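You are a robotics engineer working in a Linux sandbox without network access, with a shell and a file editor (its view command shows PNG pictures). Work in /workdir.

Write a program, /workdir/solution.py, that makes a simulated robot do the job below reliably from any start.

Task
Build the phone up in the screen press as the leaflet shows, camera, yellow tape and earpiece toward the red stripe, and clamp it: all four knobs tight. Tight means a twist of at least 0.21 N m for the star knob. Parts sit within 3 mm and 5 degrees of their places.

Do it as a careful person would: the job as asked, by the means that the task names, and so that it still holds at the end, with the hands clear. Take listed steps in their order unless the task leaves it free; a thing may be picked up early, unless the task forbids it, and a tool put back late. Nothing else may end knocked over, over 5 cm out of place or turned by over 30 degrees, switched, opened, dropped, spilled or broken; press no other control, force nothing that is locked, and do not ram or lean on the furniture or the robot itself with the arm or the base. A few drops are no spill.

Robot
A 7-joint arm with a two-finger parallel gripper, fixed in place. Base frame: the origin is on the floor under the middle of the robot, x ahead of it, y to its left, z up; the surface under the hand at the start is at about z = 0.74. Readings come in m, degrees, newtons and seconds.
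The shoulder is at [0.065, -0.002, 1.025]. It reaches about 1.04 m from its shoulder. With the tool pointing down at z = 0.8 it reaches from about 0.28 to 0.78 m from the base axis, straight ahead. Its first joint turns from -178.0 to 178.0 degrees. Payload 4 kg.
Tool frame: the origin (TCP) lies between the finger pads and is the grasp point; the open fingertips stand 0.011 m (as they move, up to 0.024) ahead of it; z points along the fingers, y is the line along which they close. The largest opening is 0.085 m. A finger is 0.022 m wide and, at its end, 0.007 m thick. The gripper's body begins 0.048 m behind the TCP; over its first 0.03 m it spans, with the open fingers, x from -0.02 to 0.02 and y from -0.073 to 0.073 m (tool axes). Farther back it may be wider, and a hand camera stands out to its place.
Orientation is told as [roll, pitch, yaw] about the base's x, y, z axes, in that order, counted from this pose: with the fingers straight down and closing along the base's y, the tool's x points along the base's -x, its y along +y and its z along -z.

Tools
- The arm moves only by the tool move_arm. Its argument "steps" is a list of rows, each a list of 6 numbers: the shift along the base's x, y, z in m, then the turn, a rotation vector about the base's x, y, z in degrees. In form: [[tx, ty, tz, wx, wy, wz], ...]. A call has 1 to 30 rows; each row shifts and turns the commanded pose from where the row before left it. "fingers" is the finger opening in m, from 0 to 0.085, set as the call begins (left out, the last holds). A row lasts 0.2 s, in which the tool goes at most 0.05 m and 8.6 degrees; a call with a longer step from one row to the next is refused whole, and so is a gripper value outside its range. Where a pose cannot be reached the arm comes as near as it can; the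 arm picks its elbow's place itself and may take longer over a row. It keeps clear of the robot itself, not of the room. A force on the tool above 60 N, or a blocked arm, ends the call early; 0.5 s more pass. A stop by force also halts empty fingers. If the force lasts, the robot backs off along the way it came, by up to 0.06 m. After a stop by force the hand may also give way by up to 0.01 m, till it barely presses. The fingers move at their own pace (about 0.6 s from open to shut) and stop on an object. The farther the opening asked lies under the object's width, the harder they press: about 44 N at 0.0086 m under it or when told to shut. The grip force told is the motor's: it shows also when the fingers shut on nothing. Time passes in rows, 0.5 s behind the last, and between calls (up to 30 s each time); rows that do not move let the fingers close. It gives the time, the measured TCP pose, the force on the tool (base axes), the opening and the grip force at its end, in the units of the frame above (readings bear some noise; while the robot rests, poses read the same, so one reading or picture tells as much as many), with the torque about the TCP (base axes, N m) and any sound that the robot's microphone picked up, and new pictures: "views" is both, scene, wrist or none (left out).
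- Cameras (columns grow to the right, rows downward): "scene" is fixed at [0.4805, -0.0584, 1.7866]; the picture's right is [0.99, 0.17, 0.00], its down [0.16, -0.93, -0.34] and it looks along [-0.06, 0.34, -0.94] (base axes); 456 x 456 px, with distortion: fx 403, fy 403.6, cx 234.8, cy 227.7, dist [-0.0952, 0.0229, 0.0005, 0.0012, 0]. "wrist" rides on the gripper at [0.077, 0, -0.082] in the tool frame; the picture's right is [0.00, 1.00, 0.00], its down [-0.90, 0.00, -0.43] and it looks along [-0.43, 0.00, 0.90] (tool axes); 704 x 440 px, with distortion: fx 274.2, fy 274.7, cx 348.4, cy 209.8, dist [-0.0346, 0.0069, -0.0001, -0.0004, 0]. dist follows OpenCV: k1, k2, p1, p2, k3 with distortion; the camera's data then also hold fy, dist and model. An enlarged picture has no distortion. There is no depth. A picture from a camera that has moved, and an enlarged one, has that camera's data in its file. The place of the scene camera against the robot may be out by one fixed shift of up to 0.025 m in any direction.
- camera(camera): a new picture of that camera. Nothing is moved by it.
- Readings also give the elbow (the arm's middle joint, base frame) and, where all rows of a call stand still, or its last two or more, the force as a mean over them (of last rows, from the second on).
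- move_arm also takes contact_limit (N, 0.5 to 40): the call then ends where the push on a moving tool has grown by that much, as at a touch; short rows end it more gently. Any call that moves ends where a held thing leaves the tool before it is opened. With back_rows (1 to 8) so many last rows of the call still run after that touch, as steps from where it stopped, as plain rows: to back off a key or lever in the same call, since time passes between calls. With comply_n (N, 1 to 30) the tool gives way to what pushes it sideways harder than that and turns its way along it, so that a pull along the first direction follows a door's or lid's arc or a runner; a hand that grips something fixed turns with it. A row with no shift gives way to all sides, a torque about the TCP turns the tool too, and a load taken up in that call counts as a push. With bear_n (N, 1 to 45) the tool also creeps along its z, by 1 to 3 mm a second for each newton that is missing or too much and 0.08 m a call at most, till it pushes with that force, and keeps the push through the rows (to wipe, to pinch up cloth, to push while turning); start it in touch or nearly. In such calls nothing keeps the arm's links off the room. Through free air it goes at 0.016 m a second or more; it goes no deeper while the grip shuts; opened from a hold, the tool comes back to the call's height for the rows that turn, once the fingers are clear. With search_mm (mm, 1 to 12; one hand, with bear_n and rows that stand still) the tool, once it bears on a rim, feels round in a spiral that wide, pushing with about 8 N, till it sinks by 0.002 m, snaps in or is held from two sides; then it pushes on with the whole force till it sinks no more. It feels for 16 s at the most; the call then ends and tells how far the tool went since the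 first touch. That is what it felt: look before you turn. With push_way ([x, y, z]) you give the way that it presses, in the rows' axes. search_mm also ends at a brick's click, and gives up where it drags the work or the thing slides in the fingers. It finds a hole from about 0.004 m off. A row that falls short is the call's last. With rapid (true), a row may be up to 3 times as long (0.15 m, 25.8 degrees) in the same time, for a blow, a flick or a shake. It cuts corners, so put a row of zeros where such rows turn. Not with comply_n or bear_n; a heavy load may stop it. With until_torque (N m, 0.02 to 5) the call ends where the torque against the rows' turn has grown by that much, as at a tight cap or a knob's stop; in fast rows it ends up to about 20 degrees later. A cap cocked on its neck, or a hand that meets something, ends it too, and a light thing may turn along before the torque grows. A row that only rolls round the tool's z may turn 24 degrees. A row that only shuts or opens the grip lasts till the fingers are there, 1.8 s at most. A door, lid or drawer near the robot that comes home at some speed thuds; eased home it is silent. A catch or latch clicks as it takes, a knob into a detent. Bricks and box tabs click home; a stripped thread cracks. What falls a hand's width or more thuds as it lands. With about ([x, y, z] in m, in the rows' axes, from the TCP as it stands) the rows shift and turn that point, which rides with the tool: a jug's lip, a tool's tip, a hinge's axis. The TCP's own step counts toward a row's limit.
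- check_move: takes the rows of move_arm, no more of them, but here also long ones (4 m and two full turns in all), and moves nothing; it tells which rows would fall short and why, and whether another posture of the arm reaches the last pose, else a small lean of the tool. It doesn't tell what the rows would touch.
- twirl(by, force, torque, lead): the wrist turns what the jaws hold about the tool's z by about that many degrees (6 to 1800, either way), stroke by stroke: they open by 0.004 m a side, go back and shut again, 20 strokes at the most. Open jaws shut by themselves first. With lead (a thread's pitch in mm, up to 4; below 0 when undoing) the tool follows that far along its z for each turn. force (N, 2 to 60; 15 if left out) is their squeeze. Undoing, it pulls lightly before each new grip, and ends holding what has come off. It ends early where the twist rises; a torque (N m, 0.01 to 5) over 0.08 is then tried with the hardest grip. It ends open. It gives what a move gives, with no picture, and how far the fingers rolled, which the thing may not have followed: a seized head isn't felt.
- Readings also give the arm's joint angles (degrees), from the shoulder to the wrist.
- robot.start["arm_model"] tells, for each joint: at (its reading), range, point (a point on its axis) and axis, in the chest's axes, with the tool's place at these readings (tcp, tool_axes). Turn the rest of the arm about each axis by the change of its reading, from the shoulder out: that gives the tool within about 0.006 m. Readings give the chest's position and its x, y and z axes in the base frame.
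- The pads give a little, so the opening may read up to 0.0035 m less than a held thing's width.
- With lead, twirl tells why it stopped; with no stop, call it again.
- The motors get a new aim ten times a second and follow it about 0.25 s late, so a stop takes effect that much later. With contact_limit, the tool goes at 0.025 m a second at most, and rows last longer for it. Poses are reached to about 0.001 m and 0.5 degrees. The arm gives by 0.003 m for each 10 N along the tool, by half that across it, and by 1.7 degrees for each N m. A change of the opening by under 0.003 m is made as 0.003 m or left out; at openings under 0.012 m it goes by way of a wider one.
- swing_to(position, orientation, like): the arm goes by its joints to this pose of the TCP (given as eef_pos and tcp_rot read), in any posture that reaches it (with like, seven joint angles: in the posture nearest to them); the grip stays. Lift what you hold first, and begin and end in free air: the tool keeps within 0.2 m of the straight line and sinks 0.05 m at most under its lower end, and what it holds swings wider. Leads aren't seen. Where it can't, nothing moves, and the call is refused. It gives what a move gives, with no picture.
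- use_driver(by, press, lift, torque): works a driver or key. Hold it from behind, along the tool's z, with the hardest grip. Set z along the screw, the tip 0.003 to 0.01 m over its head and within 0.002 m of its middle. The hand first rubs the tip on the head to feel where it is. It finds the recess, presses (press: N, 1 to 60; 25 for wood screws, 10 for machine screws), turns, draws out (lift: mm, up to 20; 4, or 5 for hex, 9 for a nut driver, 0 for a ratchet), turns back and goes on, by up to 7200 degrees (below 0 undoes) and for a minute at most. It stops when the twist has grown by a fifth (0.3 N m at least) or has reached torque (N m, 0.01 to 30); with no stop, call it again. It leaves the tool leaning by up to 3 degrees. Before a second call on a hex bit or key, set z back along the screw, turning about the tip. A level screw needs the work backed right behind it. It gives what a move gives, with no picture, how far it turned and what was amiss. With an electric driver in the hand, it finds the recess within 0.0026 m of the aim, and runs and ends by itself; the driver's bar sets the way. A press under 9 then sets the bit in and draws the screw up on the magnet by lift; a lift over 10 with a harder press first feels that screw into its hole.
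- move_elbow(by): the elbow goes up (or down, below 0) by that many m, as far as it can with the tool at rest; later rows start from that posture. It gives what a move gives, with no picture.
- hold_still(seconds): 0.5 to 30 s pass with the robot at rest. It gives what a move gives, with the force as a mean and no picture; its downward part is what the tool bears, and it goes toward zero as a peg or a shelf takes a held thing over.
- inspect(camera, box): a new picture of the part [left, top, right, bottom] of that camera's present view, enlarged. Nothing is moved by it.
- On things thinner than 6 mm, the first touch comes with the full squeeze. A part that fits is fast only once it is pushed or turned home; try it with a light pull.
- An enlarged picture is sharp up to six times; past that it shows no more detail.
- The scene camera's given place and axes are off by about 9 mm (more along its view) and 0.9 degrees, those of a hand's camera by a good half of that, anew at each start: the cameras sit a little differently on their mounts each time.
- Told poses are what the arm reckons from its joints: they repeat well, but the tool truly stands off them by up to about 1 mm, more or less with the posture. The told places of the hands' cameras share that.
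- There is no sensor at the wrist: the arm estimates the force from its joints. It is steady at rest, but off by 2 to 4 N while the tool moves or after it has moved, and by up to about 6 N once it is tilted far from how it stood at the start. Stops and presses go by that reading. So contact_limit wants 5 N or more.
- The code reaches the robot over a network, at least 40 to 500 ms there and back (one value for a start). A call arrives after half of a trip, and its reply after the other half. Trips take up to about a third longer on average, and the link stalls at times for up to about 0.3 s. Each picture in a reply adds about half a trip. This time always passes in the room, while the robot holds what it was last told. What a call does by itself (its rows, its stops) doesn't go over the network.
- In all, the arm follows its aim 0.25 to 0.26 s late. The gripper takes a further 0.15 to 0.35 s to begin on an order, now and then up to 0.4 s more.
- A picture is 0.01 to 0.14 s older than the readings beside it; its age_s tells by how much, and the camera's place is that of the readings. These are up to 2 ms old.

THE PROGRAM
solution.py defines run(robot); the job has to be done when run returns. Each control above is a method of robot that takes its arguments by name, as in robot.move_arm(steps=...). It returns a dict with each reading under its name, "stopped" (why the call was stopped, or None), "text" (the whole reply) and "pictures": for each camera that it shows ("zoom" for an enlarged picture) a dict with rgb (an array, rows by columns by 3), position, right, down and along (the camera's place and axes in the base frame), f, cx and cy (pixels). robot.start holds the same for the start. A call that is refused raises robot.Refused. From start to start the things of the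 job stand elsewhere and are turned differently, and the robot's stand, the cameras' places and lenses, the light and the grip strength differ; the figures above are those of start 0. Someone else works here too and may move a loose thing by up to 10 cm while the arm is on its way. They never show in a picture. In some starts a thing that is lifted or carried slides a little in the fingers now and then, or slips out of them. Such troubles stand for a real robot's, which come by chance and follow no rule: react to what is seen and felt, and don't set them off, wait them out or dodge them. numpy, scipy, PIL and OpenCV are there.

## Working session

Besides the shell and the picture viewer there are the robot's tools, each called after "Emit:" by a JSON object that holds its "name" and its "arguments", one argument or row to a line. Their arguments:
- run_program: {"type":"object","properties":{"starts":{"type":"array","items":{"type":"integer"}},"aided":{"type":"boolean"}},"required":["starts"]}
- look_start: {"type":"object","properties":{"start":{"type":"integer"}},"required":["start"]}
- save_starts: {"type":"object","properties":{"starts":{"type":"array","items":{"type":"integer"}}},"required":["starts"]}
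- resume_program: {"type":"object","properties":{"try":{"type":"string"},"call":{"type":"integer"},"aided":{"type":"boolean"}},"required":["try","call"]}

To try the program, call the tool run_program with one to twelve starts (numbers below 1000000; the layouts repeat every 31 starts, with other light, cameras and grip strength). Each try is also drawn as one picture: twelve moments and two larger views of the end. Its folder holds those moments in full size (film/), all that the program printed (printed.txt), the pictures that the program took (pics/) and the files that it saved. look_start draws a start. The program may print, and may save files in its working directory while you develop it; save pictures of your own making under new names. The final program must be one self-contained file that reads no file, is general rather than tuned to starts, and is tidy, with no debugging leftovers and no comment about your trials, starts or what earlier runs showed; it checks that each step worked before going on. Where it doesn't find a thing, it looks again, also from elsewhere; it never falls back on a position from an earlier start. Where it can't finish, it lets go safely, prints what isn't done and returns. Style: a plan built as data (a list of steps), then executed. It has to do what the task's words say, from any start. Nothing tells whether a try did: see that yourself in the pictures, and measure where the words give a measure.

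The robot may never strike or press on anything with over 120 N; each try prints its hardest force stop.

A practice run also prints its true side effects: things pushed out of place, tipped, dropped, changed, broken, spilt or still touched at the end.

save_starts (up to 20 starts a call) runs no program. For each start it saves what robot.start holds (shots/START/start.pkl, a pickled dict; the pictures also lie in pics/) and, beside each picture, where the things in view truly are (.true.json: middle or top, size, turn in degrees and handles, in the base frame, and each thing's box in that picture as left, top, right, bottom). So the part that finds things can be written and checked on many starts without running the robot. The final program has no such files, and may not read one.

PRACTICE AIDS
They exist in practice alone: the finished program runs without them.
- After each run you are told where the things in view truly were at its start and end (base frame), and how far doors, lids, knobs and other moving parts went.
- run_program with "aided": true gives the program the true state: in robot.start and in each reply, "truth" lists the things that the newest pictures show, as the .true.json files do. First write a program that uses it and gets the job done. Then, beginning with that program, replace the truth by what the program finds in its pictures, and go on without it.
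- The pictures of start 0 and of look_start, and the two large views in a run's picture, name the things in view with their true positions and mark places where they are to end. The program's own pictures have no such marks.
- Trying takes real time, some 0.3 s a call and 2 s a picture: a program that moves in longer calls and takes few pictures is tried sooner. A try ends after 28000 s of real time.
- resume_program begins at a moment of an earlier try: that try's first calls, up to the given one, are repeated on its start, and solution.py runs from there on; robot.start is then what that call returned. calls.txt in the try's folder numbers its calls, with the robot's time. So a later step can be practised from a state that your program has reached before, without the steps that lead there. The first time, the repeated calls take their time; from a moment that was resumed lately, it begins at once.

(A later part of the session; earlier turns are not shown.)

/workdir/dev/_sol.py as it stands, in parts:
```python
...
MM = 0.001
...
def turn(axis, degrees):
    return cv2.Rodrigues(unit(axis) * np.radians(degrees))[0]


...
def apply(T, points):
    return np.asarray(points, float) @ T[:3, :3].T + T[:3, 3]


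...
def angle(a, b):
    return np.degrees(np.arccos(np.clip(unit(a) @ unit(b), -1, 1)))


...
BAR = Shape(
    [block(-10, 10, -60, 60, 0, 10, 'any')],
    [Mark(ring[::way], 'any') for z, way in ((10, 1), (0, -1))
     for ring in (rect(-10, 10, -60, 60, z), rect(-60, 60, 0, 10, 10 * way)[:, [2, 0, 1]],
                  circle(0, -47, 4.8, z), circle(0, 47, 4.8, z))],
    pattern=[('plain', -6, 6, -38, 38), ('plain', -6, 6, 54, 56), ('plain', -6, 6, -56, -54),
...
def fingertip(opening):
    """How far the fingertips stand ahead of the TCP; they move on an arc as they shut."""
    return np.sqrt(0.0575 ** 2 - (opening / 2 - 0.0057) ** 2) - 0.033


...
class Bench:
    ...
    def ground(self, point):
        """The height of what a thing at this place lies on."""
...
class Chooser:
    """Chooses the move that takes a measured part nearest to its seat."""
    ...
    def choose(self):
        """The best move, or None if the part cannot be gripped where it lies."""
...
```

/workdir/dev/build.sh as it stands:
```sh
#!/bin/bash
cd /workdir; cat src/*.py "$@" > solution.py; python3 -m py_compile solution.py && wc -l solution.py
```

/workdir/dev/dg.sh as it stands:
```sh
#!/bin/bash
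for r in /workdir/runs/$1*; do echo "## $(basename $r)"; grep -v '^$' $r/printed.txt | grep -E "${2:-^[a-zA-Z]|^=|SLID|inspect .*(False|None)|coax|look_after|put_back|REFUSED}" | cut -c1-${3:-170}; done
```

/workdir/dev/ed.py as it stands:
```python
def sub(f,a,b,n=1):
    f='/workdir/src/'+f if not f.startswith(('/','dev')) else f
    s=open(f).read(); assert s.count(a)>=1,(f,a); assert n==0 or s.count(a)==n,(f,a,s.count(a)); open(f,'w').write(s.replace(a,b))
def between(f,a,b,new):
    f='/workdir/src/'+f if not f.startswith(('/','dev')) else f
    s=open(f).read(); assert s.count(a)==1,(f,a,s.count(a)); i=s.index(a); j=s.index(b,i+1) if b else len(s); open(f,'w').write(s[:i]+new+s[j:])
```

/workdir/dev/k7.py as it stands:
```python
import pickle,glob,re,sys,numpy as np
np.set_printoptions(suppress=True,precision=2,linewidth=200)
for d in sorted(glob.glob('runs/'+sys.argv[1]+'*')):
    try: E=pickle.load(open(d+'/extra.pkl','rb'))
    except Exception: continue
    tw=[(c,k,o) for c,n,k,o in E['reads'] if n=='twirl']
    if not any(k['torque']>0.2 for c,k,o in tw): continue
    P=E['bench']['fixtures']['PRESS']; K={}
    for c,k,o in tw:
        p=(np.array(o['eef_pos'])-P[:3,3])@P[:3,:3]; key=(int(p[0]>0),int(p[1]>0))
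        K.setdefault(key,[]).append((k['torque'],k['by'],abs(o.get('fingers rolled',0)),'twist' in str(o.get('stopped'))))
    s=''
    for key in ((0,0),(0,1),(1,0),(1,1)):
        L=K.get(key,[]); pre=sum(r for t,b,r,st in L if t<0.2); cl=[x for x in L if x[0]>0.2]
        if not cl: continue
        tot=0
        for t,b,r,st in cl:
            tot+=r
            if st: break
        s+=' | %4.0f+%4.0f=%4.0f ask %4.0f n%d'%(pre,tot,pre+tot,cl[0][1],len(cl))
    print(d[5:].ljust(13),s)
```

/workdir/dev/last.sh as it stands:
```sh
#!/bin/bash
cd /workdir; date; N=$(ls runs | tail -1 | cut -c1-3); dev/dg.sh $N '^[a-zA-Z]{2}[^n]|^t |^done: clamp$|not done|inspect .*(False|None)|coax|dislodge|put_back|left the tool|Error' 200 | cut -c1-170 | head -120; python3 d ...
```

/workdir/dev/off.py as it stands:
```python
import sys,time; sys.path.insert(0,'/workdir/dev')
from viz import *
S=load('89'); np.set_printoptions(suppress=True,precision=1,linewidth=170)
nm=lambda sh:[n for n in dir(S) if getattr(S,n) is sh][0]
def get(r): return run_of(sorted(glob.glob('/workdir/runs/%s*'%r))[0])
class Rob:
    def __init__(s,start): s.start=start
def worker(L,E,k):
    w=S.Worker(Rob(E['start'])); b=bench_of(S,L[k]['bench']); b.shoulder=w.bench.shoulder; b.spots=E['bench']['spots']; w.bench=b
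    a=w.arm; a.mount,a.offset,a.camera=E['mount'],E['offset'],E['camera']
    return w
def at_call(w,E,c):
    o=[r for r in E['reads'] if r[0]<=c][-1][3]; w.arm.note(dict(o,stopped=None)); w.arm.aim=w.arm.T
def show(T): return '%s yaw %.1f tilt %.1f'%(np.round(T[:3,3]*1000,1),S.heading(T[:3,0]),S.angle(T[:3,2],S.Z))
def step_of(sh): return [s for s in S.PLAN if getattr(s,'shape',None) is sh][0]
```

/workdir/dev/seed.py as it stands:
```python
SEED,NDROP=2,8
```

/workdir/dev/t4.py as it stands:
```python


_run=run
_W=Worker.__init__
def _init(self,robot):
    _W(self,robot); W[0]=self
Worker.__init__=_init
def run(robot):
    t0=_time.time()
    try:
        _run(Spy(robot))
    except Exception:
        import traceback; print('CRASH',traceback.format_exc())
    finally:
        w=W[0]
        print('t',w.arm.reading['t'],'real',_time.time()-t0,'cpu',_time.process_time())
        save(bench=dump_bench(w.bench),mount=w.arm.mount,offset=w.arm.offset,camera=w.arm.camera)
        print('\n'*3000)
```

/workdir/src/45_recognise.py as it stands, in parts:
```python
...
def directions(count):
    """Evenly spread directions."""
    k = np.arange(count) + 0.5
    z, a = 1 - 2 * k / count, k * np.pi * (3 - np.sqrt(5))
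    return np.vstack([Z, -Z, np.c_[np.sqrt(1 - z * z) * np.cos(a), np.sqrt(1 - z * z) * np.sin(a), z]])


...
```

```bash
cd /workdir && sed -n 1,110p src/45_recognise.py
```

```text
# ---------------------------------------------------------------- how a small part lies

SMALL_PAINTS = {STOP: ('blue',), KNOB: ('plain', 'yellow'), SPACER: ('yellow',)}
SPINS = {STOP: np.arange(0, 360, 12), KNOB: np.arange(0, 60, 10), SPACER: [0]}

# The ways in which a part rests on a level top: which of its directions is up, and how
# many times, as a rule, it must be set down anew before it can be built in.
RESTS = {
    STOP: [((0, 0, 1), 0), ((-0.48, -0.48, 0.735), 0.3), ((-0.58, 0, 0.815), 0.1), ((0, -0.58, 0.815), 0.1),
           ((1, 0, 0), 1), ((0, 1, 0), 1), ((-1, -1, 0), 1), ((0, 0, -1), 2)],
    KNOB: [((0, 0, 1), 0), ((0, 0, -1), 2), ((0.77, 0, 0.64), 1), ((0.68, 0.39, 0.62), 1),
           ((1, 0, 0), 1), ((0.87, 0.5, 0), 1)],
    SPACER: [((0, 0, 1), 0), ((0, 0, -1), 0), ((1, 0, 0), 1)],
    BAR: [((0, 0, 1), 0), ((0, 0, -1), 0), ((1, 0, 0), 1)]}
CENTRES = {STOP: (2.1, 2.1, 5.8), KNOB: (0, 0, 12), SPACER: (0, 0, 5), BAR: (0, 0, 5)}


def directions(count):
    """Evenly spread directions."""
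    k = np.arange(count) + 0.5
    z, a = 1 - 2 * k / count, k * np.pi * (3 - np.sqrt(5))
    return np.vstack([Z, -Z, np.c_[np.sqrt(1 - z * z) * np.cos(a), np.sqrt(1 - z * z) * np.sin(a), z]])


@lru_cache(maxsize=None)
def attitudes(shape):
    """Evenly spread attitudes of a shape."""
    spins = np.array([turn(Z, spin) for spin in SPINS[shape]])
    return np.vstack([aligning(Z, axis) @ spins for axis in directions(300)])


@lru_cache(maxsize=None)
def set_downs(shape):
    """Directions to have up as a part is let go.

    Each comes with the set-downs still needed, how far it tumbles, and how far off a worse outcome is.
    """
    first = ups = directions(1000)
    corners = shape.points - np.array(CENTRES[shape]) * MM
    for _ in range(300):
        feet = corners[(ups @ corners.T).argmin(1)]
        ups = unit(ups + 0.01 * unit(feet - (feet * ups).sum(1)[:, None] * ups))
    counts = np.array([rest_of(shape, pose(aligning(up, Z)))[1] for up in ups])
    result = []
    for k in np.r_[0, 1:len(first):2]:
        away = np.degrees(np.arccos(np.clip(first @ first[k], -1, 1)))
        count = counts[away < 14].max()
        result.append((first[k], count, angle(first[k], ups[k]), away[counts > count + 0.45].min(initial=90)))
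    return result


def patch(shape, view, near, others):
    """The mask of the part's paint about a place in a picture, or None."""
    shares = paints(view, 1.5)
    mask = sum(shares[..., PAINTS.index(paint)] for paint in SMALL_PAINTS[shape]) > 0.5
    scale = view.scale(near)
    if shape is KNOB:
        mask &= shares[..., PAINTS.index('table')] < 0.9
        grey = view.cover([(solid, T) for solid, T in others
                           if solid.tint != 'red' and solid not in TRAY.solids + RACK.solids])
        mask &= ~grey | (shares[..., PAINTS.index('dim')] + shares[..., PAINTS.index('yellow')] > 0.5)
        mask &= ~view.cover([(solid, T) for solid, T in others if solid.tint in ('dark', 'yellow')])
    mask &= ~view.cover(view.hand)
    mask = cv2.morphologyEx(np.uint8(mask), cv2.MORPH_CLOSE, disc(2.5 * MM * scale))
    mask = cv2.morphologyEx(mask, cv2.MORPH_OPEN, disc((6 if shape is KNOB else 2.5) * MM * scale))
    _, labels, stats, middles = cv2.connectedComponentsWithStats(mask)
    areas = stats[:, 4] / (scale * MM) ** 2
    off = np.linalg.norm(middles - view.project(near), axis=1) / scale
    fitting = [k for k in range(1, len(areas)) if areas[k] > 70 and off[k] < 0.022]
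    return labels == min(fitting, key=lambda k: off[k]) if fitting else None


def outline_fit(shape, views, masks, near, turns):
    """For each attitude, the pose whose outlines come closest to the masks; the closest first."""
    normals, limits = [], []
    for view, mask in zip(views, masks):
        rays = view.rays(cv2.convexHull(cv2.findNonZero(np.uint8(mask))))
        sight = unit(rays.mean(0))
        side = aligning(Z, sight) @ circle(0, 0, 1 / MM, 0, 20).T
        slopes = ((rays / (rays @ sight)[:, None]) @ side).max(0)
        normals.append(unit(side.T - slopes[:, None] * sight))
        limits.append(normals[-1] @ (view.eye - near))
    normals, limits = np.vstack(normals), np.concatenate(limits)
    corners = np.float32(shape.points[ConvexHull(shape.points).vertices] - shape.middle)
    gaps = limits - np.vstack([(np.float32(normals @ some) @ corners.T).max(2)
                               for some in np.array_split(turns, 1 + len(turns) // 300)])
    places = gaps @ normals @ np.linalg.inv(normals.T @ normals + 0.02 * np.eye(3))
    misfit = np.abs(gaps - places @ normals.T).mean(1)
    return [pose(turns[k], near + places[k] - turns[k] @ shape.middle) for k in np.argsort(misfit)[:400]]


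def unlike(shape, poses, count, degrees):
    """The first few poses that differ from each other."""
    chosen = []
    for T in poses:
        gaps = (angle(T[:3, 2], other[:3, 2]) if shape is SPACER else apart(T, other)[1] for other in chosen)
        if len(chosen) < count and min(gaps, default=180) > degrees:
            chosen.append(T)
    return chosen


def lowest(shape, T):
    points = apply(T, shape.points)
    return points[points[:, 2].argmin()]


def rest_of(shape, T):
    """The pose nearest to T in which the part would rest, and its count of set-downs."""
    ups = [(unit(up), count) for up, count in RESTS[shape]]
    if shape is not STOP:
```

```bash
cd /workdir/dev && python3 - <<'EOF'
from ed import *
sub('45_recognise.py','''    first = ups = directions(1000)
''','''    first = ups = np.array([turn(Y, roll) @ Z for roll in range(0, 360, 2)]) if shape is BAR else directions(1000)
''')
EOF
cd ..; cat > dev/o29.py <<'EOF'
import sys; sys.path.insert(0,'dev')
from off import *
L,E=get('062'); MM=1e-3
for k,e in enumerate(L):
    if 'bench' not in e: continue
    try: w=worker(L,E,k)
    except Exception as ex: continue
    b=w.bench
    for th in b.loose:
        if th.shape is S.BAR and abs(S.angle(th.T[:3,2],S.Z)-90)<10 and e.get('name',e.get('what'))in('choose',None):
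            t=time.time(); m=S.Chooser(w.arm.chain,b,th,step_of(S.BAR)).choose()
            if m: 
                low=S.apply(m.goal,S.BAR.points)[:,2].min()-b.ground(m.goal[:3,3])
                print(k,show(th.T),'->',show(m.goal),'up',m.goal[2,:3],'fall %.1f'%(low*1e3),'lean %.0f'%S.angle((m.goal@m.grip)[:3,2],-S.Z),'tips',S.apply(m.grip,S.fingertip(m.width)*S.Z)*1e3,'%.1fs'%(time.time()-t))
            else: print(k,'none')
EOF
python3 dev/o29.py 2>&1 | head -30
```

```text
43 [341.9 360.3 788.8] yaw -8.6 tilt 89.9 -> [580.6  97.  756.9] yaw 100.9 tilt 38.0 up [-0.6  0.   0.8] fall 2.1 lean 52 tips [-2.5  0.   5. ] 0.2s
44 [341.9 360.3 788.8] yaw -8.6 tilt 89.9 -> [580.6  97.  756.9] yaw 100.9 tilt 38.0 up [-0.6  0.   0.8] fall 2.1 lean 52 tips [-2.5  0.   5. ] 0.1s
50 [579.1  86.1 758.3] yaw 79.0 tilt 89.9 -> [580.6  97.  756.9] yaw 100.9 tilt 38.0 up [-0.6  0.   0.8] fall 2.1 lean 52 tips [-2.5  0.   5. ] 0.1s
51 [579.1  86.1 758.3] yaw 79.0 tilt 89.9 -> [580.6  97.  756.9] yaw 100.9 tilt 38.0 up [-0.6  0.   0.8] fall 2.1 lean 52 tips [-2.5  0.   5. ] 0.1s
57 [582.  100.6 757.9] yaw 91.1 tilt 88.2 -> [580.6  97.  756.9] yaw 100.9 tilt 38.0 up [-0.6  0.   0.8] fall 2.1 lean 52 tips [-2.5  0.   5. ] 0.1s
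58 [582.  100.6 757.9] yaw 91.1 tilt 88.2 -> [580.6  97.  756.9] yaw 100.9 tilt 38.0 up [-0.6  0.   0.8] fall 2.1 lean 52 tips [-2.5  0.   5. ] 0.1s
64 [589.4  98.7 758.2] yaw 139.1 tilt 88.6 -> [580.6  97.  756.9] yaw 100.9 tilt 38.0 up [-0.6  0.   0.8] fall 2.1 lean 52 tips [-2.5  0.   5. ] 0.1s
65 [589.4  98.7 758.2] yaw 139.1 tilt 88.6 -> [580.6  97.  756.9] yaw 100.9 tilt 38.0 up [-0.6  0.   0.8] fall 2.1 lean 52 tips [-2.5  0.   5. ] 0.1s
114 [446.2 280.4 750.2] yaw -56.5 tilt 89.6 -> [580.7 117.  756.9] yaw 103.0 tilt 38.0 up [-0.6  0.   0.8] fall 2.1 lean 52 tips [-2.5  0.   5. ] 0.1s
115 [446.2 280.4 750.2] yaw -56.5 tilt 89.6 -> [580.7 117.  756.9] yaw 103.0 tilt 38.0 up [-0.6  0.   0.8] fall 2.1 lean 52 tips [-2.5  0.   5. ] 0.1s
121 [580.6 106.8 758.4] yaw -100.6 tilt 90.1 -> [580.7 117.  756.9] yaw 103.0 tilt 38.0 up [-0.6  0.   0.8] fall 2.1 lean 52 tips [-2.5  0.   5. ] 0.1s
122 [580.6 106.8 758.4] yaw -100.6 tilt 90.1 -> [580.7 117.  756.9] yaw 103.0 tilt 38.0 up [-0.6  0.   0.8] fall 2.1 lean 52 tips [-2.5  0.   5. ] 0.1s
```

```bash
cd /workdir && dev/build.sh dev/rec.py dev/_state.py dev/seed.py dev/t12.py
```

```text
2593 solution.py
```

Emit:
{"name": "resume_program", "arguments": {
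  "try": "059_start17",
  "call": 528,
  "aided": true
}}

```text
start 17: the program ran to its end; ended at 1874 s after 532 calls; force stops 0; side effects: none; picture: runs/063_start17/film.png
truly, at the start (base frame, m): gold phone housing middle [0.104, 0.428, 0.76], turned -44.0 degrees; blue logic board middle [0.019, 0.551, 0.758], turned -44.0 degrees; flat phone battery middle [0.095, 0.63, 0.758], turned -44.0 degrees; new phone screen middle [0.166, 0.493, 0.758], turned -44.0 degrees; orange pressure pad middle [0.229, 0.558, 0.76], turned -44.0 degrees; blue corner stop middle [0.338, 0.485, 0.751], turned -80.0 degrees; blue corner stop middle [0.239, 0.282, 0.751], turned -113.0 degrees; blue corner stop middle [0.479, 0.094, 0.754], turned -78.0 degrees; blue corner stop middle [0.614, -0.032, 0.746], turned -144.0 degrees; clamp bar middle [0.482, 0.26, 0.761], turned -45.0 degrees; clamp bar middle [0.522, 0.221, 0.761], turned -45.0 degrees; yellow spacer middle [0.206, 0.349, 0.745], turned -83.0 degrees; yellow spacer middle [0.662, -0.009, 0.745], turned -18.0 degrees; yellow spacer middle [0.647, 0.278, 0.745], turned 58.0 degrees; yellow spacer middle [0.483, 0.332, 0.745], turned 137.0 degrees; star knob middle [0.453, 0.448, 0.75], turned -46.0 degrees
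truly, at the end (base frame, m): gold phone housing middle [0.333, 0.36, 0.762], turned -45.0 degrees; new phone screen middle [0.332, 0.361, 0.768], turned -45.0 degrees; orange pressure pad middle [0.331, 0.36, 0.774], turned 135.0 degrees; blue corner stop middle [0.356, 0.297, 0.76], turned -134.0 degrees; blue corner stop middle [0.309, 0.424, 0.761], turned 45.0 degrees; blue corner stop middle [0.395, 0.338, 0.76], turned -45.0 degrees; blue corner stop middle [0.269, 0.384, 0.76], turned 135.0 degrees; clamp bar middle [0.31, 0.384, 0.783], turned 135.0 degrees; clamp bar middle [0.355, 0.338, 0.783], turned -45.0 degrees; yellow spacer middle [0.206, 0.349, 0.745], turned -83.0 degrees; yellow spacer middle [0.662, -0.009, 0.745], turned -18.0 degrees; yellow spacer middle [0.647, 0.278, 0.745], turned 58.0 degrees; yellow spacer middle [0.477, 0.355, 0.745], turned 11.0 degrees; star knob middle [0.453, 0.448, 0.75], turned -46.0 degrees; star knob middle [0.728, 0.237, 0.75], turned -34.0 degrees; star knob middle [0.295, 0.203, 0.75], turned -108.0 degrees
```

```bash
cd /workdir && grep -v '^$' runs/063_start17/printed.txt | cut -c1-150 | grep "examine_flat\|choose\|STRESS\|trying\|DONE\|CRASH\|inspect\|dislodge\|^t "
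```

```text
 examine_flat #536 p2 BAR True [483.  260.3 756.6] yaw 134.9 tilt 0.0 0.95
 choose #537 p3 w20+12 0>0 seat
STRESS drop #551 u 0.40 [122.1   7.4  37.9] yaw -154.3 tilt 7.0
clamp bars: stress; trying again
 examine_flat #565 p8 BAR True [431.4 286.8 750.2] yaw 127.9 tilt 90.6 0.72
 choose #566 p9 w10+12 1>52 down [580.6  97.  756.9] yaw 100.9 tilt 38.0
 examine_flat #601 p15 BAR True [580.1  93.8 748.6] yaw 101.0 tilt 0.0 0.95
 choose #602 p16 w20+12 0>0 seat
STRESS drop #617 u 0.38 [108.9  22.8  35.2] yaw 175.5 tilt 3.7
clamp bars: stress; trying again
 examine_flat #631 p21 BAR True [442.8 280.9 740.6] yaw 136.5 tilt 0.0 0.97
 choose #632 p22 none
 choose #632 p22 none
 choose #632 p22 none
 choose #632 p22 w20+6 0>0 seat
 dislodge #639 p22 
 examine_flat #648 p25 BAR True [420.  267.2 740.6] yaw 136.3 tilt 0.0 0.96
 choose #649 p26 w20+6 0>0 seat
STRESS drop #663 u 0.69 [47.4 16.1 63.9] yaw -178.8 tilt 6.3
clamp bars: stress; trying again
 examine_flat #689 p35 BAR True [378.5 338.3 778.1] yaw 131.5 tilt 0.3 0.55
 choose #690 p36 w20+12 0>0 seat
STRESS drop #704 u 0.91 [ 0.6  5.8 73.8] yaw -175.0 tilt 14.0
 inspect #726 p46 None
clamp bars: the part does not sit in its seat; trying again
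 examine_flat #745 p53 BAR True [352.  357.5 789.5] yaw 85.6 tilt 89.8 0.18
 choose #746 p54 w10+12 0>52 down [580.6  97.  764.8] yaw -79.1 tilt 142.0
 examine_flat #779 p60 BAR True [580.2 101.  748.6] yaw 100.3 tilt 0.0 0.92
 choose #780 p61 w20+12 0>0 seat
STRESS drop #796 u 0.24 [149.7  43.6  29.6] yaw -162.0 tilt 4.4
clamp bars: stress; trying again
 examine_flat #810 p66 BAR True [469.3 286.2 750.4] yaw -24.7 tilt 11.6 0.50
 choose #811 p67 w20+6 12>0 seat
STRESS drop #825 u 0.59 [75.8 16.3 62.5] yaw -4.9 tilt 7.4
clamp bars: stress; trying again
 examine_flat #839 p72 BAR True [445.3 267.  745.7] yaw 135.0 tilt 33.3 0.29
 choose #840 p73 none
 choose #840 p73 none
 choose #840 p73 none
 choose #840 p73 none
 choose #840 p73 none
 choose #840 p73 none
 choose #840 p73 none
 choose #840 p73 none
 dislodge #847 p73 
 examine_flat #856 p76 BAR True [422.2 262.7 740.6] yaw 135.7 tilt 0.0 0.97
 choose #857 p77 none
 choose #857 p77 none
 choose #857 p77 none
 choose #857 p77 none
 choose #857 p77 none
 choose #857 p77 w20+4 0>0 seat
 dislodge #864 p77 
 examine_flat #873 p80 BAR True [426.8 268.4 740.6] yaw 135.6 tilt 0.0 0.95
 choose #874 p81 none
 choose #874 p81 none
 choose #874 p81 none
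 choose #874 p81 none
 choose #874 p81 none
 choose #874 p81 none
 choose #874 p81 none
 choose #874 p81 w20+4 0>0 seat
 dislodge #881 p81 
 examine_flat #890 p84 BAR True [431.3 274.9 740.6] yaw 135.6 tilt 0.0 0.96
 choose #891 p85 w20+4 0>0 seat
 inspect #941 p96 True
 examine_flat #948 p99 BAR True [522.2 220.6 756.6] yaw 135.0 tilt 0.0 0.88
 choose #949 p100 w20+12 0>0 seat
STRESS drop #963 u 0.74 [84.   8.8 69.9] yaw -167.7 tilt 12.1
clamp bars: stress; trying again
 examine_flat #977 p105 BAR True [429.3 283.5 743.3] yaw -34.0 tilt 17.0 0.24
 choose #978 p106 w20+6 17>0 seat
STRESS drop #993 u 0.54 [102.6  26.8  41.4] yaw -178.4 tilt 11.2
clamp bars: stress; trying again
 examine_flat #1007 p111 BAR True [443.7 289.2 740.6] yaw -47.5 tilt 0.0 0.95
 choose #1008 p112 w20+4 0>0 seat
 inspect #1060 p125 True
DONE
t 1873.4 real 486.8301429748535
```

```bash
cd /workdir && rm -rf old/src_063 && cp -r src old/src_063 && dev/build.sh dev/rec.py dev/t4.py && ls runs | tail -42 | tr '\n' ' ' && df -h /workdir | tail -1
```

```text
2564 solution.py
046_start38 046_start43 046_start70 046_start99 051_start131 051_start134 051_start163 051_start202 051_start236 051_start32 052_start131 052_start155 052_start163 052_start223 052_start235 052_start5 053_start1001 053_start1003 053_start1004 053_start994 053_start995 053_start996 054_start1001 054_start1005 054_start1006 054_start1007 054_start1009 054_start1023 055_start1009 056_start1009 057_start4 058_start4 059_start1009 059_start1033 059_start1035 059_start1040 059_start17 059_start4 060_start17 061_start17 062_start17 063_start17 /dev/vda        252G   21G   61G  26% /
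```

Emit:
{"name": "run_program", "arguments": {
  "starts": [17,993,998,1003,1006,1011]
}}

```text
start 17: the program ran to its end; ended at 2546 s after 1218 calls; force stops 0; side effects: none; picture: runs/064_start17/film.png
truly, at the start (base frame, m): gold phone housing middle [0.104, 0.428, 0.76], turned -44.0 degrees; blue logic board middle [0.019, 0.551, 0.758], turned -44.0 degrees; flat phone battery middle [0.095, 0.63, 0.758], turned -44.0 degrees; new phone screen middle [0.166, 0.493, 0.758], turned -44.0 degrees; orange pressure pad middle [0.229, 0.558, 0.76], turned -44.0 degrees; blue corner stop middle [0.338, 0.485, 0.751], turned -80.0 degrees; blue corner stop middle [0.239, 0.282, 0.751], turned -113.0 degrees; blue corner stop middle [0.479, 0.094, 0.754], turned -78.0 degrees; blue corner stop middle [0.614, -0.032, 0.746], turned -144.0 degrees; clamp bar middle [0.482, 0.26, 0.761], turned -45.0 degrees; clamp bar middle [0.522, 0.221, 0.761], turned -45.0 degrees; yellow spacer middle [0.206, 0.349, 0.745], turned -83.0 degrees; yellow spacer middle [0.662, -0.009, 0.745], turned -18.0 degrees; yellow spacer middle [0.647, 0.278, 0.745], turned 58.0 degrees; yellow spacer middle [0.483, 0.332, 0.745], turned 137.0 degrees; star knob middle [0.453, 0.448, 0.75], turned -46.0 degrees
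truly, at the end (base frame, m): gold phone housing middle [0.333, 0.361, 0.762], turned -45.0 degrees; new phone screen middle [0.333, 0.361, 0.767], turned -45.0 degrees; orange pressure pad middle [0.333, 0.361, 0.774], turned -45.0 degrees; blue corner stop middle [0.356, 0.298, 0.76], turned -136.0 degrees; blue corner stop middle [0.309, 0.424, 0.76], turned 46.0 degrees; blue corner stop middle [0.269, 0.384, 0.76], turned 136.0 degrees; blue corner stop middle [0.395, 0.338, 0.76], turned -45.0 degrees; clamp bar middle [0.311, 0.383, 0.783], turned -45.0 degrees; clamp bar middle [0.356, 0.338, 0.783], turned 135.0 degrees; yellow spacer middle [0.343, 0.417, 0.793], turned 164.0 degrees; yellow spacer middle [0.388, 0.371, 0.793], turned -30.0 degrees; yellow spacer middle [0.322, 0.305, 0.793], turned -155.0 degrees; star knob middle [0.388, 0.371, 0.808], turned 177.0 degrees; star knob middle [0.343, 0.416, 0.808], turned 175.0 degrees; star knob middle [0.322, 0.305, 0.808], turned 115.0 degrees; star knob middle [0.277, 0.35, 0.808], turned 21.0 degrees

start 993: the program ran to its end; ended at 3338 s after 1355 calls; force stops 0; side effects: none; picture: runs/064_start993/film.png
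truly, at the start (base frame, m): gold phone housing middle [0.144, 0.496, 0.76], turned -41.0 degrees; blue logic board middle [0.053, 0.615, 0.758], turned -41.0 degrees; flat phone battery middle [0.125, 0.698, 0.758], turned -41.0 degrees; new phone screen middle [0.203, 0.564, 0.758], turned -41.0 degrees; orange pressure pad middle [0.262, 0.632, 0.76], turned -41.0 degrees; blue corner stop middle [0.433, 0.447, 0.751], turned 15.0 degrees; blue corner stop middle [0.475, 0.027, 0.751], turned -149.0 degrees; blue corner stop middle [0.375, 0.135, 0.746], turned -69.0 degrees; blue corner stop middle [0.628, -0.029, 0.748], turned -41.0 degrees; clamp bar middle [0.518, 0.295, 0.761], turned -45.0 degrees; clamp bar middle [0.557, 0.256, 0.761], turned -45.0 degrees; yellow spacer middle [0.528, 0.161, 0.753], turned 116.0 degrees; yellow spacer middle [0.662, 0.09, 0.753], turned 14.0 degrees; yellow spacer middle [0.668, 0.217, 0.753], turned -93.0 degrees; yellow spacer middle [0.61, 0.17, 0.753], turned 63.0 degrees; star knob middle [0.339, 0.262, 0.75], turned -76.0 degrees
truly, at the end (base frame, m): gold phone housing middle [0.368, 0.395, 0.762], turned -45.0 degrees; new phone screen middle [0.368, 0.396, 0.767], turned -45.0 degrees; orange pressure pad middle [0.367, 0.395, 0.774], turned 135.0 degrees; blue corner stop middle [0.345, 0.459, 0.76], turned 45.0 degrees; blue corner stop middle [0.431, 0.372, 0.76], turned -45.0 degrees; blue corner stop middle [0.304, 0.419, 0.76], turned 135.0 degrees; blue corner stop middle [0.391, 0.332, 0.76], turned -134.0 degrees; clamp bar middle [0.346, 0.419, 0.783], turned -45.0 degrees; clamp bar middle [0.391, 0.373, 0.783], turned 135.0 degrees; yellow spacer middle [0.379, 0.452, 0.793], turned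 71.0 degrees; yellow spacer middle [0.423, 0.406, 0.793], turned -15.0 degrees; star knob middle [0.424, 0.406, 0.808], turned 112.0 degrees; star knob middle [0.378, 0.452, 0.808], turned 110.0 degrees; star knob middle [0.357, 0.34, 0.808], turned 146.0 degrees; star knob middle [0.312, 0.385, 0.808], turned -168.0 degrees; phone parts board middle [0.157, 0.605, 0.748], turned -41.0 degrees

start 998: the program ran to its end; ended at 2778 s after 1134 calls; force stops 0; side effects: none; picture: runs/064_start998/film.png
truly, at the start (base frame, m): gold phone housing middle [0.179, 0.429, 0.76], turned -45.0 degrees; blue logic board middle [0.096, 0.553, 0.758], turned -45.0 degrees; flat phone battery middle [0.173, 0.631, 0.758], turned -45.0 degrees; new phone screen middle [0.243, 0.493, 0.758], turned -45.0 degrees; orange pressure pad middle [0.306, 0.556, 0.76], turned -45.0 degrees; blue corner stop middle [0.76, 0.176, 0.759], turned 96.0 degrees; blue corner stop middle [0.631, -0.1, 0.751], turned 56.0 degrees; blue corner stop middle [0.613, 0.145, 0.759], turned -138.0 degrees; blue corner stop middle [0.713, 0.008, 0.751], turned 30.0 degrees; clamp bar middle [0.553, 0.26, 0.761], turned -45.0 degrees; clamp bar middle [0.593, 0.221, 0.761], turned -45.0 degrees; yellow spacer middle [0.443, 0.478, 0.745], turned 149.0 degrees; yellow spacer middle [0.655, 0.159, 0.753], turned -16.0 degrees; yellow spacer middle [0.292, 0.334, 0.745], turned -175.0 degrees; yellow spacer middle [0.486, 0.414, 0.745], turned 34.0 degrees; star knob middle [0.536, 0.372, 0.75], turned 11.0 degrees
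truly, at the end (base frame, m): gold phone housing middle [0.403, 0.36, 0.762], turned -45.0 degrees; new phone screen middle [0.403, 0.361, 0.767], turned -45.0 degrees; orange pressure pad middle [0.403, 0.36, 0.774], turned 135.0 degrees; blue corner stop middle [0.426, 0.297, 0.76], turned -134.0 degrees; blue corner stop middle [0.38, 0.424, 0.76], turned 45.0 degrees; blue corner stop middle [0.466, 0.337, 0.76], turned -45.0 degrees; blue corner stop middle [0.34, 0.384, 0.76], turned 134.0 degrees; clamp bar middle [0.381, 0.384, 0.783], turned -45.0 degrees; clamp bar middle [0.426, 0.338, 0.783], turned 135.0 degrees; yellow spacer middle [0.459, 0.371, 0.793], turned -95.0 degrees; yellow spacer middle [0.393, 0.305, 0.793], turned 173.0 degrees; yellow spacer middle [0.414, 0.417, 0.793], turned 28.0 degrees; yellow spacer middle [0.347, 0.35, 0.793], turned 165.0 degrees; star knob middle [0.459, 0.371, 0.808], turned -129.0 degrees; star knob middle [0.414, 0.416, 0.808], turned -156.0 degrees; star knob middle [0.347, 0.35, 0.808], turned 175.0 degrees

start 1003: the program ran to its end; ended at 2491 s after 1250 calls; force stops 0; side effects: none; picture: runs/064_start1003/film.png
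truly, at the start (base frame, m): gold phone housing middle [0.245, 0.451, 0.76], turned -48.0 degrees; blue logic board middle [0.169, 0.58, 0.758], turned -48.0 degrees; flat phone battery middle [0.251, 0.654, 0.758], turned -48.0 degrees; new phone screen middle [0.312, 0.511, 0.758], turned -48.0 degrees; orange pressure pad middle [0.379, 0.571, 0.76], turned -48.0 degrees; blue corner stop middle [0.888, 0.038, 0.751], turned 170.0 degrees; blue corner stop middle [0.456, 0.24, 0.751], turned -13.0 degrees; blue corner stop middle [0.588, 0.14, 0.754], turned 171.0 degrees; blue corner stop middle [0.709, -0.09, 0.749], turned -67.0 degrees; clamp bar middle [0.659, 0.225, 0.761], turned -45.0 degrees; clamp bar middle [0.699, 0.185, 0.761], turned -45.0 degrees; yellow spacer middle [0.621, 0.378, 0.745], turned 3.0 degrees; yellow spacer middle [0.826, 0.126, 0.753], turned -29.0 degrees; yellow spacer middle [0.602, 0.239, 0.747], turned 170.0 degrees; yellow spacer middle [0.748, 0.16, 0.753], turned 146.0 degrees; star knob middle [0.656, 0.092, 0.758], turned 102.0 degrees
truly, at the end (base frame, m): gold phone housing middle [0.509, 0.325, 0.762], turned -45.0 degrees; new phone screen middle [0.509, 0.325, 0.767], turned -45.0 degrees; orange pressure pad middle [0.51, 0.325, 0.774], turned -45.0 degrees; blue corner stop middle [0.532, 0.262, 0.76], turned -135.0 degrees; blue corner stop middle [0.446, 0.349, 0.76], turned 135.0 degrees; blue corner stop middle [0.573, 0.302, 0.76], turned -45.0 degrees; blue corner stop middle [0.486, 0.388, 0.76], turned 45.0 degrees; clamp bar middle [0.487, 0.348, 0.783], turned 135.0 degrees; clamp bar middle [0.532, 0.303, 0.783], turned 135.0 degrees; yellow spacer middle [0.52, 0.38, 0.793], turned 172.0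 degrees; yellow spacer middle [0.499, 0.27, 0.793], turned -24.0 degrees; yellow spacer middle [0.566, 0.336, 0.793], turned -29.0 degrees; star knob middle [0.52, 0.381, 0.808], turned -152.0 degrees; star knob middle [0.499, 0.269, 0.808], turned 86.0 degrees; star knob middle [0.565, 0.336, 0.808], turned -62.0 degrees; star knob middle [0.453, 0.315, 0.808], turned -94.0 degrees

start 1006: the program ran to its end; ended at 2230 s after 1152 calls; force stops 0; side effects: none; picture: runs/064_start1006/film.png
truly, at the start (base frame, m): gold phone housing middle [0.152, 0.502, 0.76], turned -43.0 degrees; flat phone battery middle [0.141, 0.705, 0.758], turned -43.0 degrees; new phone screen middle [0.214, 0.568, 0.758], turned -43.0 degrees; orange pressure pad middle [0.275, 0.633, 0.76], turned -43.0 degrees; blue corner stop middle [0.334, 0.258, 0.751], turned 178.0 degrees; blue corner stop middle [0.765, 0.152, 0.751], turned -99.0 degrees; blue corner stop middle [0.508, 0.347, 0.746], turned 145.0 degrees; blue corner stop middle [0.697, 0.382, 0.748], turned 132.0 degrees; clamp bar middle [0.583, 0.34, 0.761], turned -47.0 degrees; clamp bar middle [0.621, 0.299, 0.761], turned -47.0 degrees; yellow spacer middle [0.518, 0.466, 0.745], turned -63.0 degrees; yellow spacer middle [0.319, 0.376, 0.745], turned -62.0 degrees; yellow spacer middle [0.303, 0.309, 0.745], turned 122.0 degrees; yellow spacer middle [0.607, -0.006, 0.745], turned 75.0 degrees; star knob middle [0.443, 0.51, 0.75], turned -139.0 degrees; star knob middle [0.597, 0.162, 0.758], turned -3.0 degrees
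truly, at the end (base frame, m): gold phone housing middle [0.403, 0.431, 0.762], turned -45.0 degrees; new phone screen middle [0.403, 0.431, 0.767], turned -45.0 degrees; orange pressure pad middle [0.404, 0.432, 0.774], turned -45.0 degrees; blue corner stop middle [0.34, 0.455, 0.76], turned 135.0 degrees; blue corner stop middle [0.466, 0.408, 0.76], turned -45.0 degrees; blue corner stop middle [0.38, 0.495, 0.76], turned 45.0 degrees; blue corner stop middle [0.427, 0.368, 0.76], turned -134.0 degrees; clamp bar middle [0.382, 0.454, 0.783], turned -45.0 degrees; clamp bar middle [0.425, 0.408, 0.783], turned -45.0 degrees; yellow spacer middle [0.459, 0.442, 0.793], turned 150.0 degrees; yellow spacer middle [0.413, 0.487, 0.793], turned -96.0 degrees; star knob middle [0.459, 0.442, 0.808], turned -156.0 degrees; star knob middle [0.414, 0.487, 0.808], turned 144.0 degrees; star knob middle [0.393, 0.375, 0.808], turned 76.0 degrees; star knob middle [0.347, 0.421, 0.808], turned 15.0 degrees; phone parts board middle [0.168, 0.61, 0.748], turned -43.0 degrees

start 1011: the program ran to its end; ended at 2414 s after 1179 calls; force stops 0; side effects: none; picture: runs/064_start1011/film.png
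truly, at the start (base frame, m): gold phone housing middle [0.146, 0.558, 0.76], turned -51.0 degrees; blue logic board middle [0.077, 0.691, 0.758], turned -51.0 degrees; flat phone battery middle [0.162, 0.76, 0.758], turned -51.0 degrees; new phone screen middle [0.216, 0.615, 0.758], turned -51.0 degrees; orange pressure pad middle [0.286, 0.672, 0.76], turned -51.0 degrees; blue corner stop middle [0.632, 0.148, 0.759], turned -142.0 degrees; blue corner stop middle [0.706, 0.194, 0.759], turned -123.0 degrees; blue corner stop middle [0.64, 0.029, 0.751], turned -110.0 degrees; blue corner stop middle [0.522, 0.074, 0.746], turned -30.0 degrees; clamp bar middle [0.553, 0.331, 0.761], turned -45.0 degrees; clamp bar middle [0.593, 0.291, 0.761], turned -45.0 degrees; yellow spacer middle [0.723, 0.249, 0.753], turned -131.0 degrees; yellow spacer middle [0.651, 0.223, 0.753], turned -96.0 degrees; yellow spacer middle [0.606, 0.213, 0.753], turned 80.0 degrees; yellow spacer middle [0.734, 0.413, 0.745], turned -44.0 degrees; star knob middle [0.413, 0.275, 0.75], turned -22.0 degrees
truly, at the end (base frame, m): gold phone housing middle [0.403, 0.431, 0.762], turned -45.0 degrees; new phone screen middle [0.404, 0.431, 0.767], turned -45.0 degrees; orange pressure pad middle [0.403, 0.431, 0.774], turned 135.0 degrees; blue corner stop middle [0.34, 0.454, 0.76], turned 135.0 degrees; blue corner stop middle [0.466, 0.408, 0.76], turned -45.0 degrees; blue corner stop middle [0.426, 0.368, 0.76], turned -135.0 degrees; blue corner stop middle [0.38, 0.495, 0.76], turned 45.0 degrees; clamp bar middle [0.38, 0.454, 0.783], turned -45.0 degrees; clamp bar middle [0.426, 0.409, 0.783], turned -45.0 degrees; yellow spacer middle [0.393, 0.376, 0.793], turned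 47.0 degrees; yellow spacer middle [0.46, 0.442, 0.793], turned 88.0 degrees; yellow spacer middle [0.348, 0.421, 0.793], turned -113.0 degrees; yellow spacer middle [0.414, 0.487, 0.793], turned 128.0 degrees; star knob middle [0.393, 0.375, 0.808], turned 172.0 degrees; star knob middle [0.414, 0.487, 0.808], turned 113.0 degrees; star knob middle [0.459, 0.442, 0.808], turned -125.0 degrees
```

```bash
cd /workdir && dev/last.sh
```

```text
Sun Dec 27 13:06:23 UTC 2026
## 064_start1003
done: clamp
t 2490.9 real 919.8841450214386 cpu 102.683694856
## 064_start1006
done: clamp
t 2229.6 real 829.5964629650116 cpu 86.674279004
## 064_start1011
corner stops: the part is not where it was; trying again
done: clamp
t 2413.6 real 955.3622930049896 cpu 91.181922791
## 064_start17
corner stops: the part does not sit in the fingers as it should; trying again
 put_back #213 p54 
done: clamp
t 2546.4 real 942.8123915195465 cpu 102.786708702
## 064_start993
   #67 move_arm {} -> stopped in row 3: the held thing left the tool; the commanded pose is now the measured one [440.2 448.7 806.3] F [-0.2, 0.0, -1.8] M [-0.09, -0.01, 
corner stops: the part slipped out of the fingers; trying again
done: clamp
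t 3337.3 real 1153.980054140091 cpu 114.635184816
## 064_start998
star knobs: the fingers met something on their way to the part; trying again
done: clamp
t 2777.9 real 965.2999851703644 cpu 89.682977693
064_start1003  |  922+ 885=1807 ask  804 n3 |  910+ 897=1807 ask  816 n3 |  922+ 885=1807 ask  804 n3 |  920+ 893=1813 ask  806 n3
064_start1006  |  910+ 903=1813 ask  816 n3 |  890+ 917=1807 ask  836 n3 |  920+ 908=1828 ask  806 n3 |  900+ 907=1807 ask  826 n3
064_start1011  |  910+ 937=1847 ask  816 n5 |  890+ 956=1846 ask  836 n5 |  920+ 919=1839 ask  806 n5 |  900+ 917=1817 ask  826 n5
064_start17    |  920+ 887=1807 ask  806 n3 |  910+ 897=1807 ask  816 n3 |  922+ 885=1807 ask  804 n3 |  920+ 887=1807 ask  806 n3
064_start993   |  920+ 922=1842 ask  806 n4 |  900+ 913=1813 ask  826 n4 |  922+ 901=1823 ask  804 n4 |  910+ 917=1827 ask  816 n4
064_start998   |  922+ 885=1807 ask  804 n3 |  910+ 911=1821 ask  816 n3 |  922+ 901=1823 ask  804 n3 |  920+ 902=1822 ask  806 n3
```

```bash
cd /workdir && grep -v '^$' runs/064_start993/printed.txt | cut -c1-170 | grep "examine\|choose\|trying\|done\|dislodge\|look_after\|sweep\|inspect" | head -90; echo; grep -v '^$' runs/064_start998/printed.txt | cut -c1-250 | grep -B8 -A8 "met something"
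```

```text
done: survey
 examine_small #54 p17 STOP True [436.2 453.  750.1] yaw -164.5 tilt 0.0
 choose #54 p17 w21+12 5>5 seat
 look_after #75 p20 
corner stops: the part slipped out of the fingers; trying again
 examine_small #83 p23 STOP True [430.  453.2 756.9] yaw -53.3 tilt 91.3
 choose #83 p23 w23+12 15>42 down [586.4 117.8 765.2] yaw 128.1 tilt 47.7
 examine_small #113 p27 STOP False [579.9 119.5 764.7] yaw 0.0 tilt 0.0
 examine_small #120 p30 STOP True [635.4 -28.5 749.4] yaw 139.1 tilt 35.4
 choose #120 p30 w21+12 30>5 seat
 inspect #165 p41 True
 examine_small #174 p46 STOP True [545.8 140.4 762.1] yaw -7.3 tilt 180.0
 choose #174 p46 w21+12 35>45 down [585.7 119.8 767.8] yaw -129.8 tilt 101.0
 examine_small #209 p52 STOP True [582.8 117.  763.8] yaw -124.3 tilt 91.3
 choose #209 p52 w21+12 21>27 down [586.4 117.8 760.6] yaw 128.1 tilt 47.7
 examine_small #242 p58 STOP True [577.2 112.6 757.6] yaw 94.5 tilt 42.7
 choose #242 p58 w30+12 23>20 seat
 inspect #287 p69 True
 examine_small #294 p72 STOP True [473.2  20.8 750.1] yaw 31.3 tilt 0.0
 choose #294 p72 w21+12 0>0 seat
 inspect #337 p83 True
 examine_small #344 p86 STOP True [381.  133.7 749.5] yaw 111.1 tilt 42.7
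 choose #344 p86 w21+6 29>17 down [575.1 115.5 760. ] yaw -3.4 tilt 44.5
 examine_small #377 p92 STOP True [585.  111.7 757.6] yaw -2.4 tilt 42.7
 choose #377 p92 w30+12 23>20 seat
 inspect #422 p103 True
done: corner stops
 examine_flat #429 p106 HOUSING True [144.3 496.1 756.6] yaw -41.0 tilt 0.0 0.93
 choose #429 p106 w58+12 0>0 seat
 inspect #476 p118 True
done: housing
 examine_flat #483 p121 BOARD True [ 53.2 615.4 756.6] yaw -41.1 tilt 0.0 0.90
 choose #483 p121 w37+12 0>0 seat
 inspect #524 p135 True
done: logic board
 examine_flat #531 p138 BATTERY True [125.2 698.5 756.6] yaw -41.0 tilt 0.0 0.88
 choose #531 p138 w56+12 0>0 seat
 inspect #572 p152 True
done: battery
 examine_flat #579 p155 SCREEN True [203.4 563.9 756.6] yaw -41.0 tilt 0.0 0.95
 choose #579 p155 w58+12 0>0 seat
 inspect #619 p167 True
done: screen
 examine_flat #626 p170 PAD True [262.7 631.7 756.6] yaw 139.0 tilt 0.0 0.84
 choose #626 p170 w58+12 0>0 seat
 inspect #665 p182 True
done: pressure pad
 examine_flat #672 p185 BAR True [517.7 295.7 756.6] yaw 135.0 tilt 0.0 0.96
 choose #672 p185 w20+12 0>0 seat
 inspect #719 p196 True
 examine_flat #726 p199 BAR True [557.2 256.1 756.6] yaw -45.0 tilt 0.0 0.95
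 choose #726 p199 w20+12 0>0 seat
 inspect #772 p210 True
done: clamp bars
 examine_small #779 p213 SPACER True [668.3 216.9 748.6] yaw -34.4 tilt 0.0
 choose #779 p213 w19+12 0>0 seat
 inspect #823 p224 True
 examine_small #830 p227 SPACER True [610.3 170.4 748.6] yaw -56.0 tilt 0.0
 choose #830 p227 w19+12 0>0 seat
 inspect #874 p238 True
 examine_small #881 p241 SPACER True [527.6 161.3 748.6] yaw 90.9 tilt 0.0
 choose #881 p241 w19+12 0>0 seat
 inspect #925 p252 True
 examine_small #932 p255 SPACER True [661.8  90.6 748.1] yaw 103.0 tilt 0.0
 choose #932 p255 w19+12 0>0 seat
 inspect #976 p266 True
done: spacers
 examine_small #983 p269 KNOB True [339.4 262.3 740.6] yaw 44.5 tilt 0.0
 choose #983 p269 w28+12 0>0 seat
 inspect #1022 p280 True
 examine_small #1029 p283 KNOB True [643.4 306.1 747.2] yaw -121.8 tilt 49.9
 choose #1029 p283 w28+12 6>28 down [580.1 116.9 751.1] yaw -81.1 tilt 17.6
 examine_small #1062 p289 KNOB True [579.3 113.8 748.6] yaw 31.9 tilt 0.0
 choose #1062 p289 w28+12 0>0 seat
 inspect #1101 p300 True
 examine_small #1108 p303 KNOB True [677.9  15.8 740.6] yaw 7.1 tilt 0.0
 choose #1108 p303 w28+12 0>0 seat
 inspect #1147 p314 True
 examine_small #1154 p317 KNOB True [751.5 243.8 740.6] yaw 61.4 tilt 0.0
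 choose #1154 p317 w28+12 5>5 down [580.1 119.9 748.6] yaw 103.0 tilt 0.0
 examine_small #1187 p323 KNOB True [579.4 120.6 748.6] yaw 42.9 tilt 0.0
 choose #1187 p323 w28+12 0>0 seat
 inspect #1227 p334 True
done: star knobs
 inspect #1336 p338 True
 inspect #1342 p342 True
 inspect #1348 p346 True
 inspect #1354 p350 True
done: clamp

   #950 twirl {'by': 921.6, 'force': 15, 'torque': 0.08, 'lead': 1.25} -> None [413.8 416.5 832.9] F [1.2, -2.0, 1.6] M [0.28, 0.16, -0.21] op 42.0  {'fingers rolled': 910.0, 'strokes': 6}
 let_go #950 [-32.3  47.7  43.8] yaw -40.6 tilt 0.3 F [ 1.2 -2.   1.6]
 sight #955 p273 1.00 [ 0.11  0.05 -0.18] [-0.  0. -0.]
 sight #961 p275 1.00 [-0.11  0.04 -0.09] [ 0.   0.  -0.1]
 measure #962 p276 0.83 high 3.7 [-0.02  0.54  3.38] [ 1.2 -0.6 49.6]
 inspect #962 p276 True
 examine_small #972 p279 KNOB True [389.2 235.2 740.7] yaw 43.9 tilt 0.0
 choose #972 p279 w28+12 0>0 seat
star knobs: the fingers met something on their way to the part; trying again
 examine_small #989 p283 KNOB True [389.4 235.3 740.7] yaw 43.9 tilt 0.0
 choose #989 p283 w28+12 0>0 seat
 regard #1001 p285 0.81 [-0.08  0.2  -0.    0.01  0.14 -0.31]
 pick #1003 p285 op 28.4 grip 37
 regard #1008 p286 0.70 [-0.09  0.02  0.    0.01 -0.    0.05]
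 sight #1009 p287 0.98 [ 0.14  0.17 -0.01] [ 0.  0. -0.]
 settle #1010 p287 0.23
 regard #1011 p288 0.76 [ 0.02  0.01 -0.    0.01 -0.02  0.05]
```

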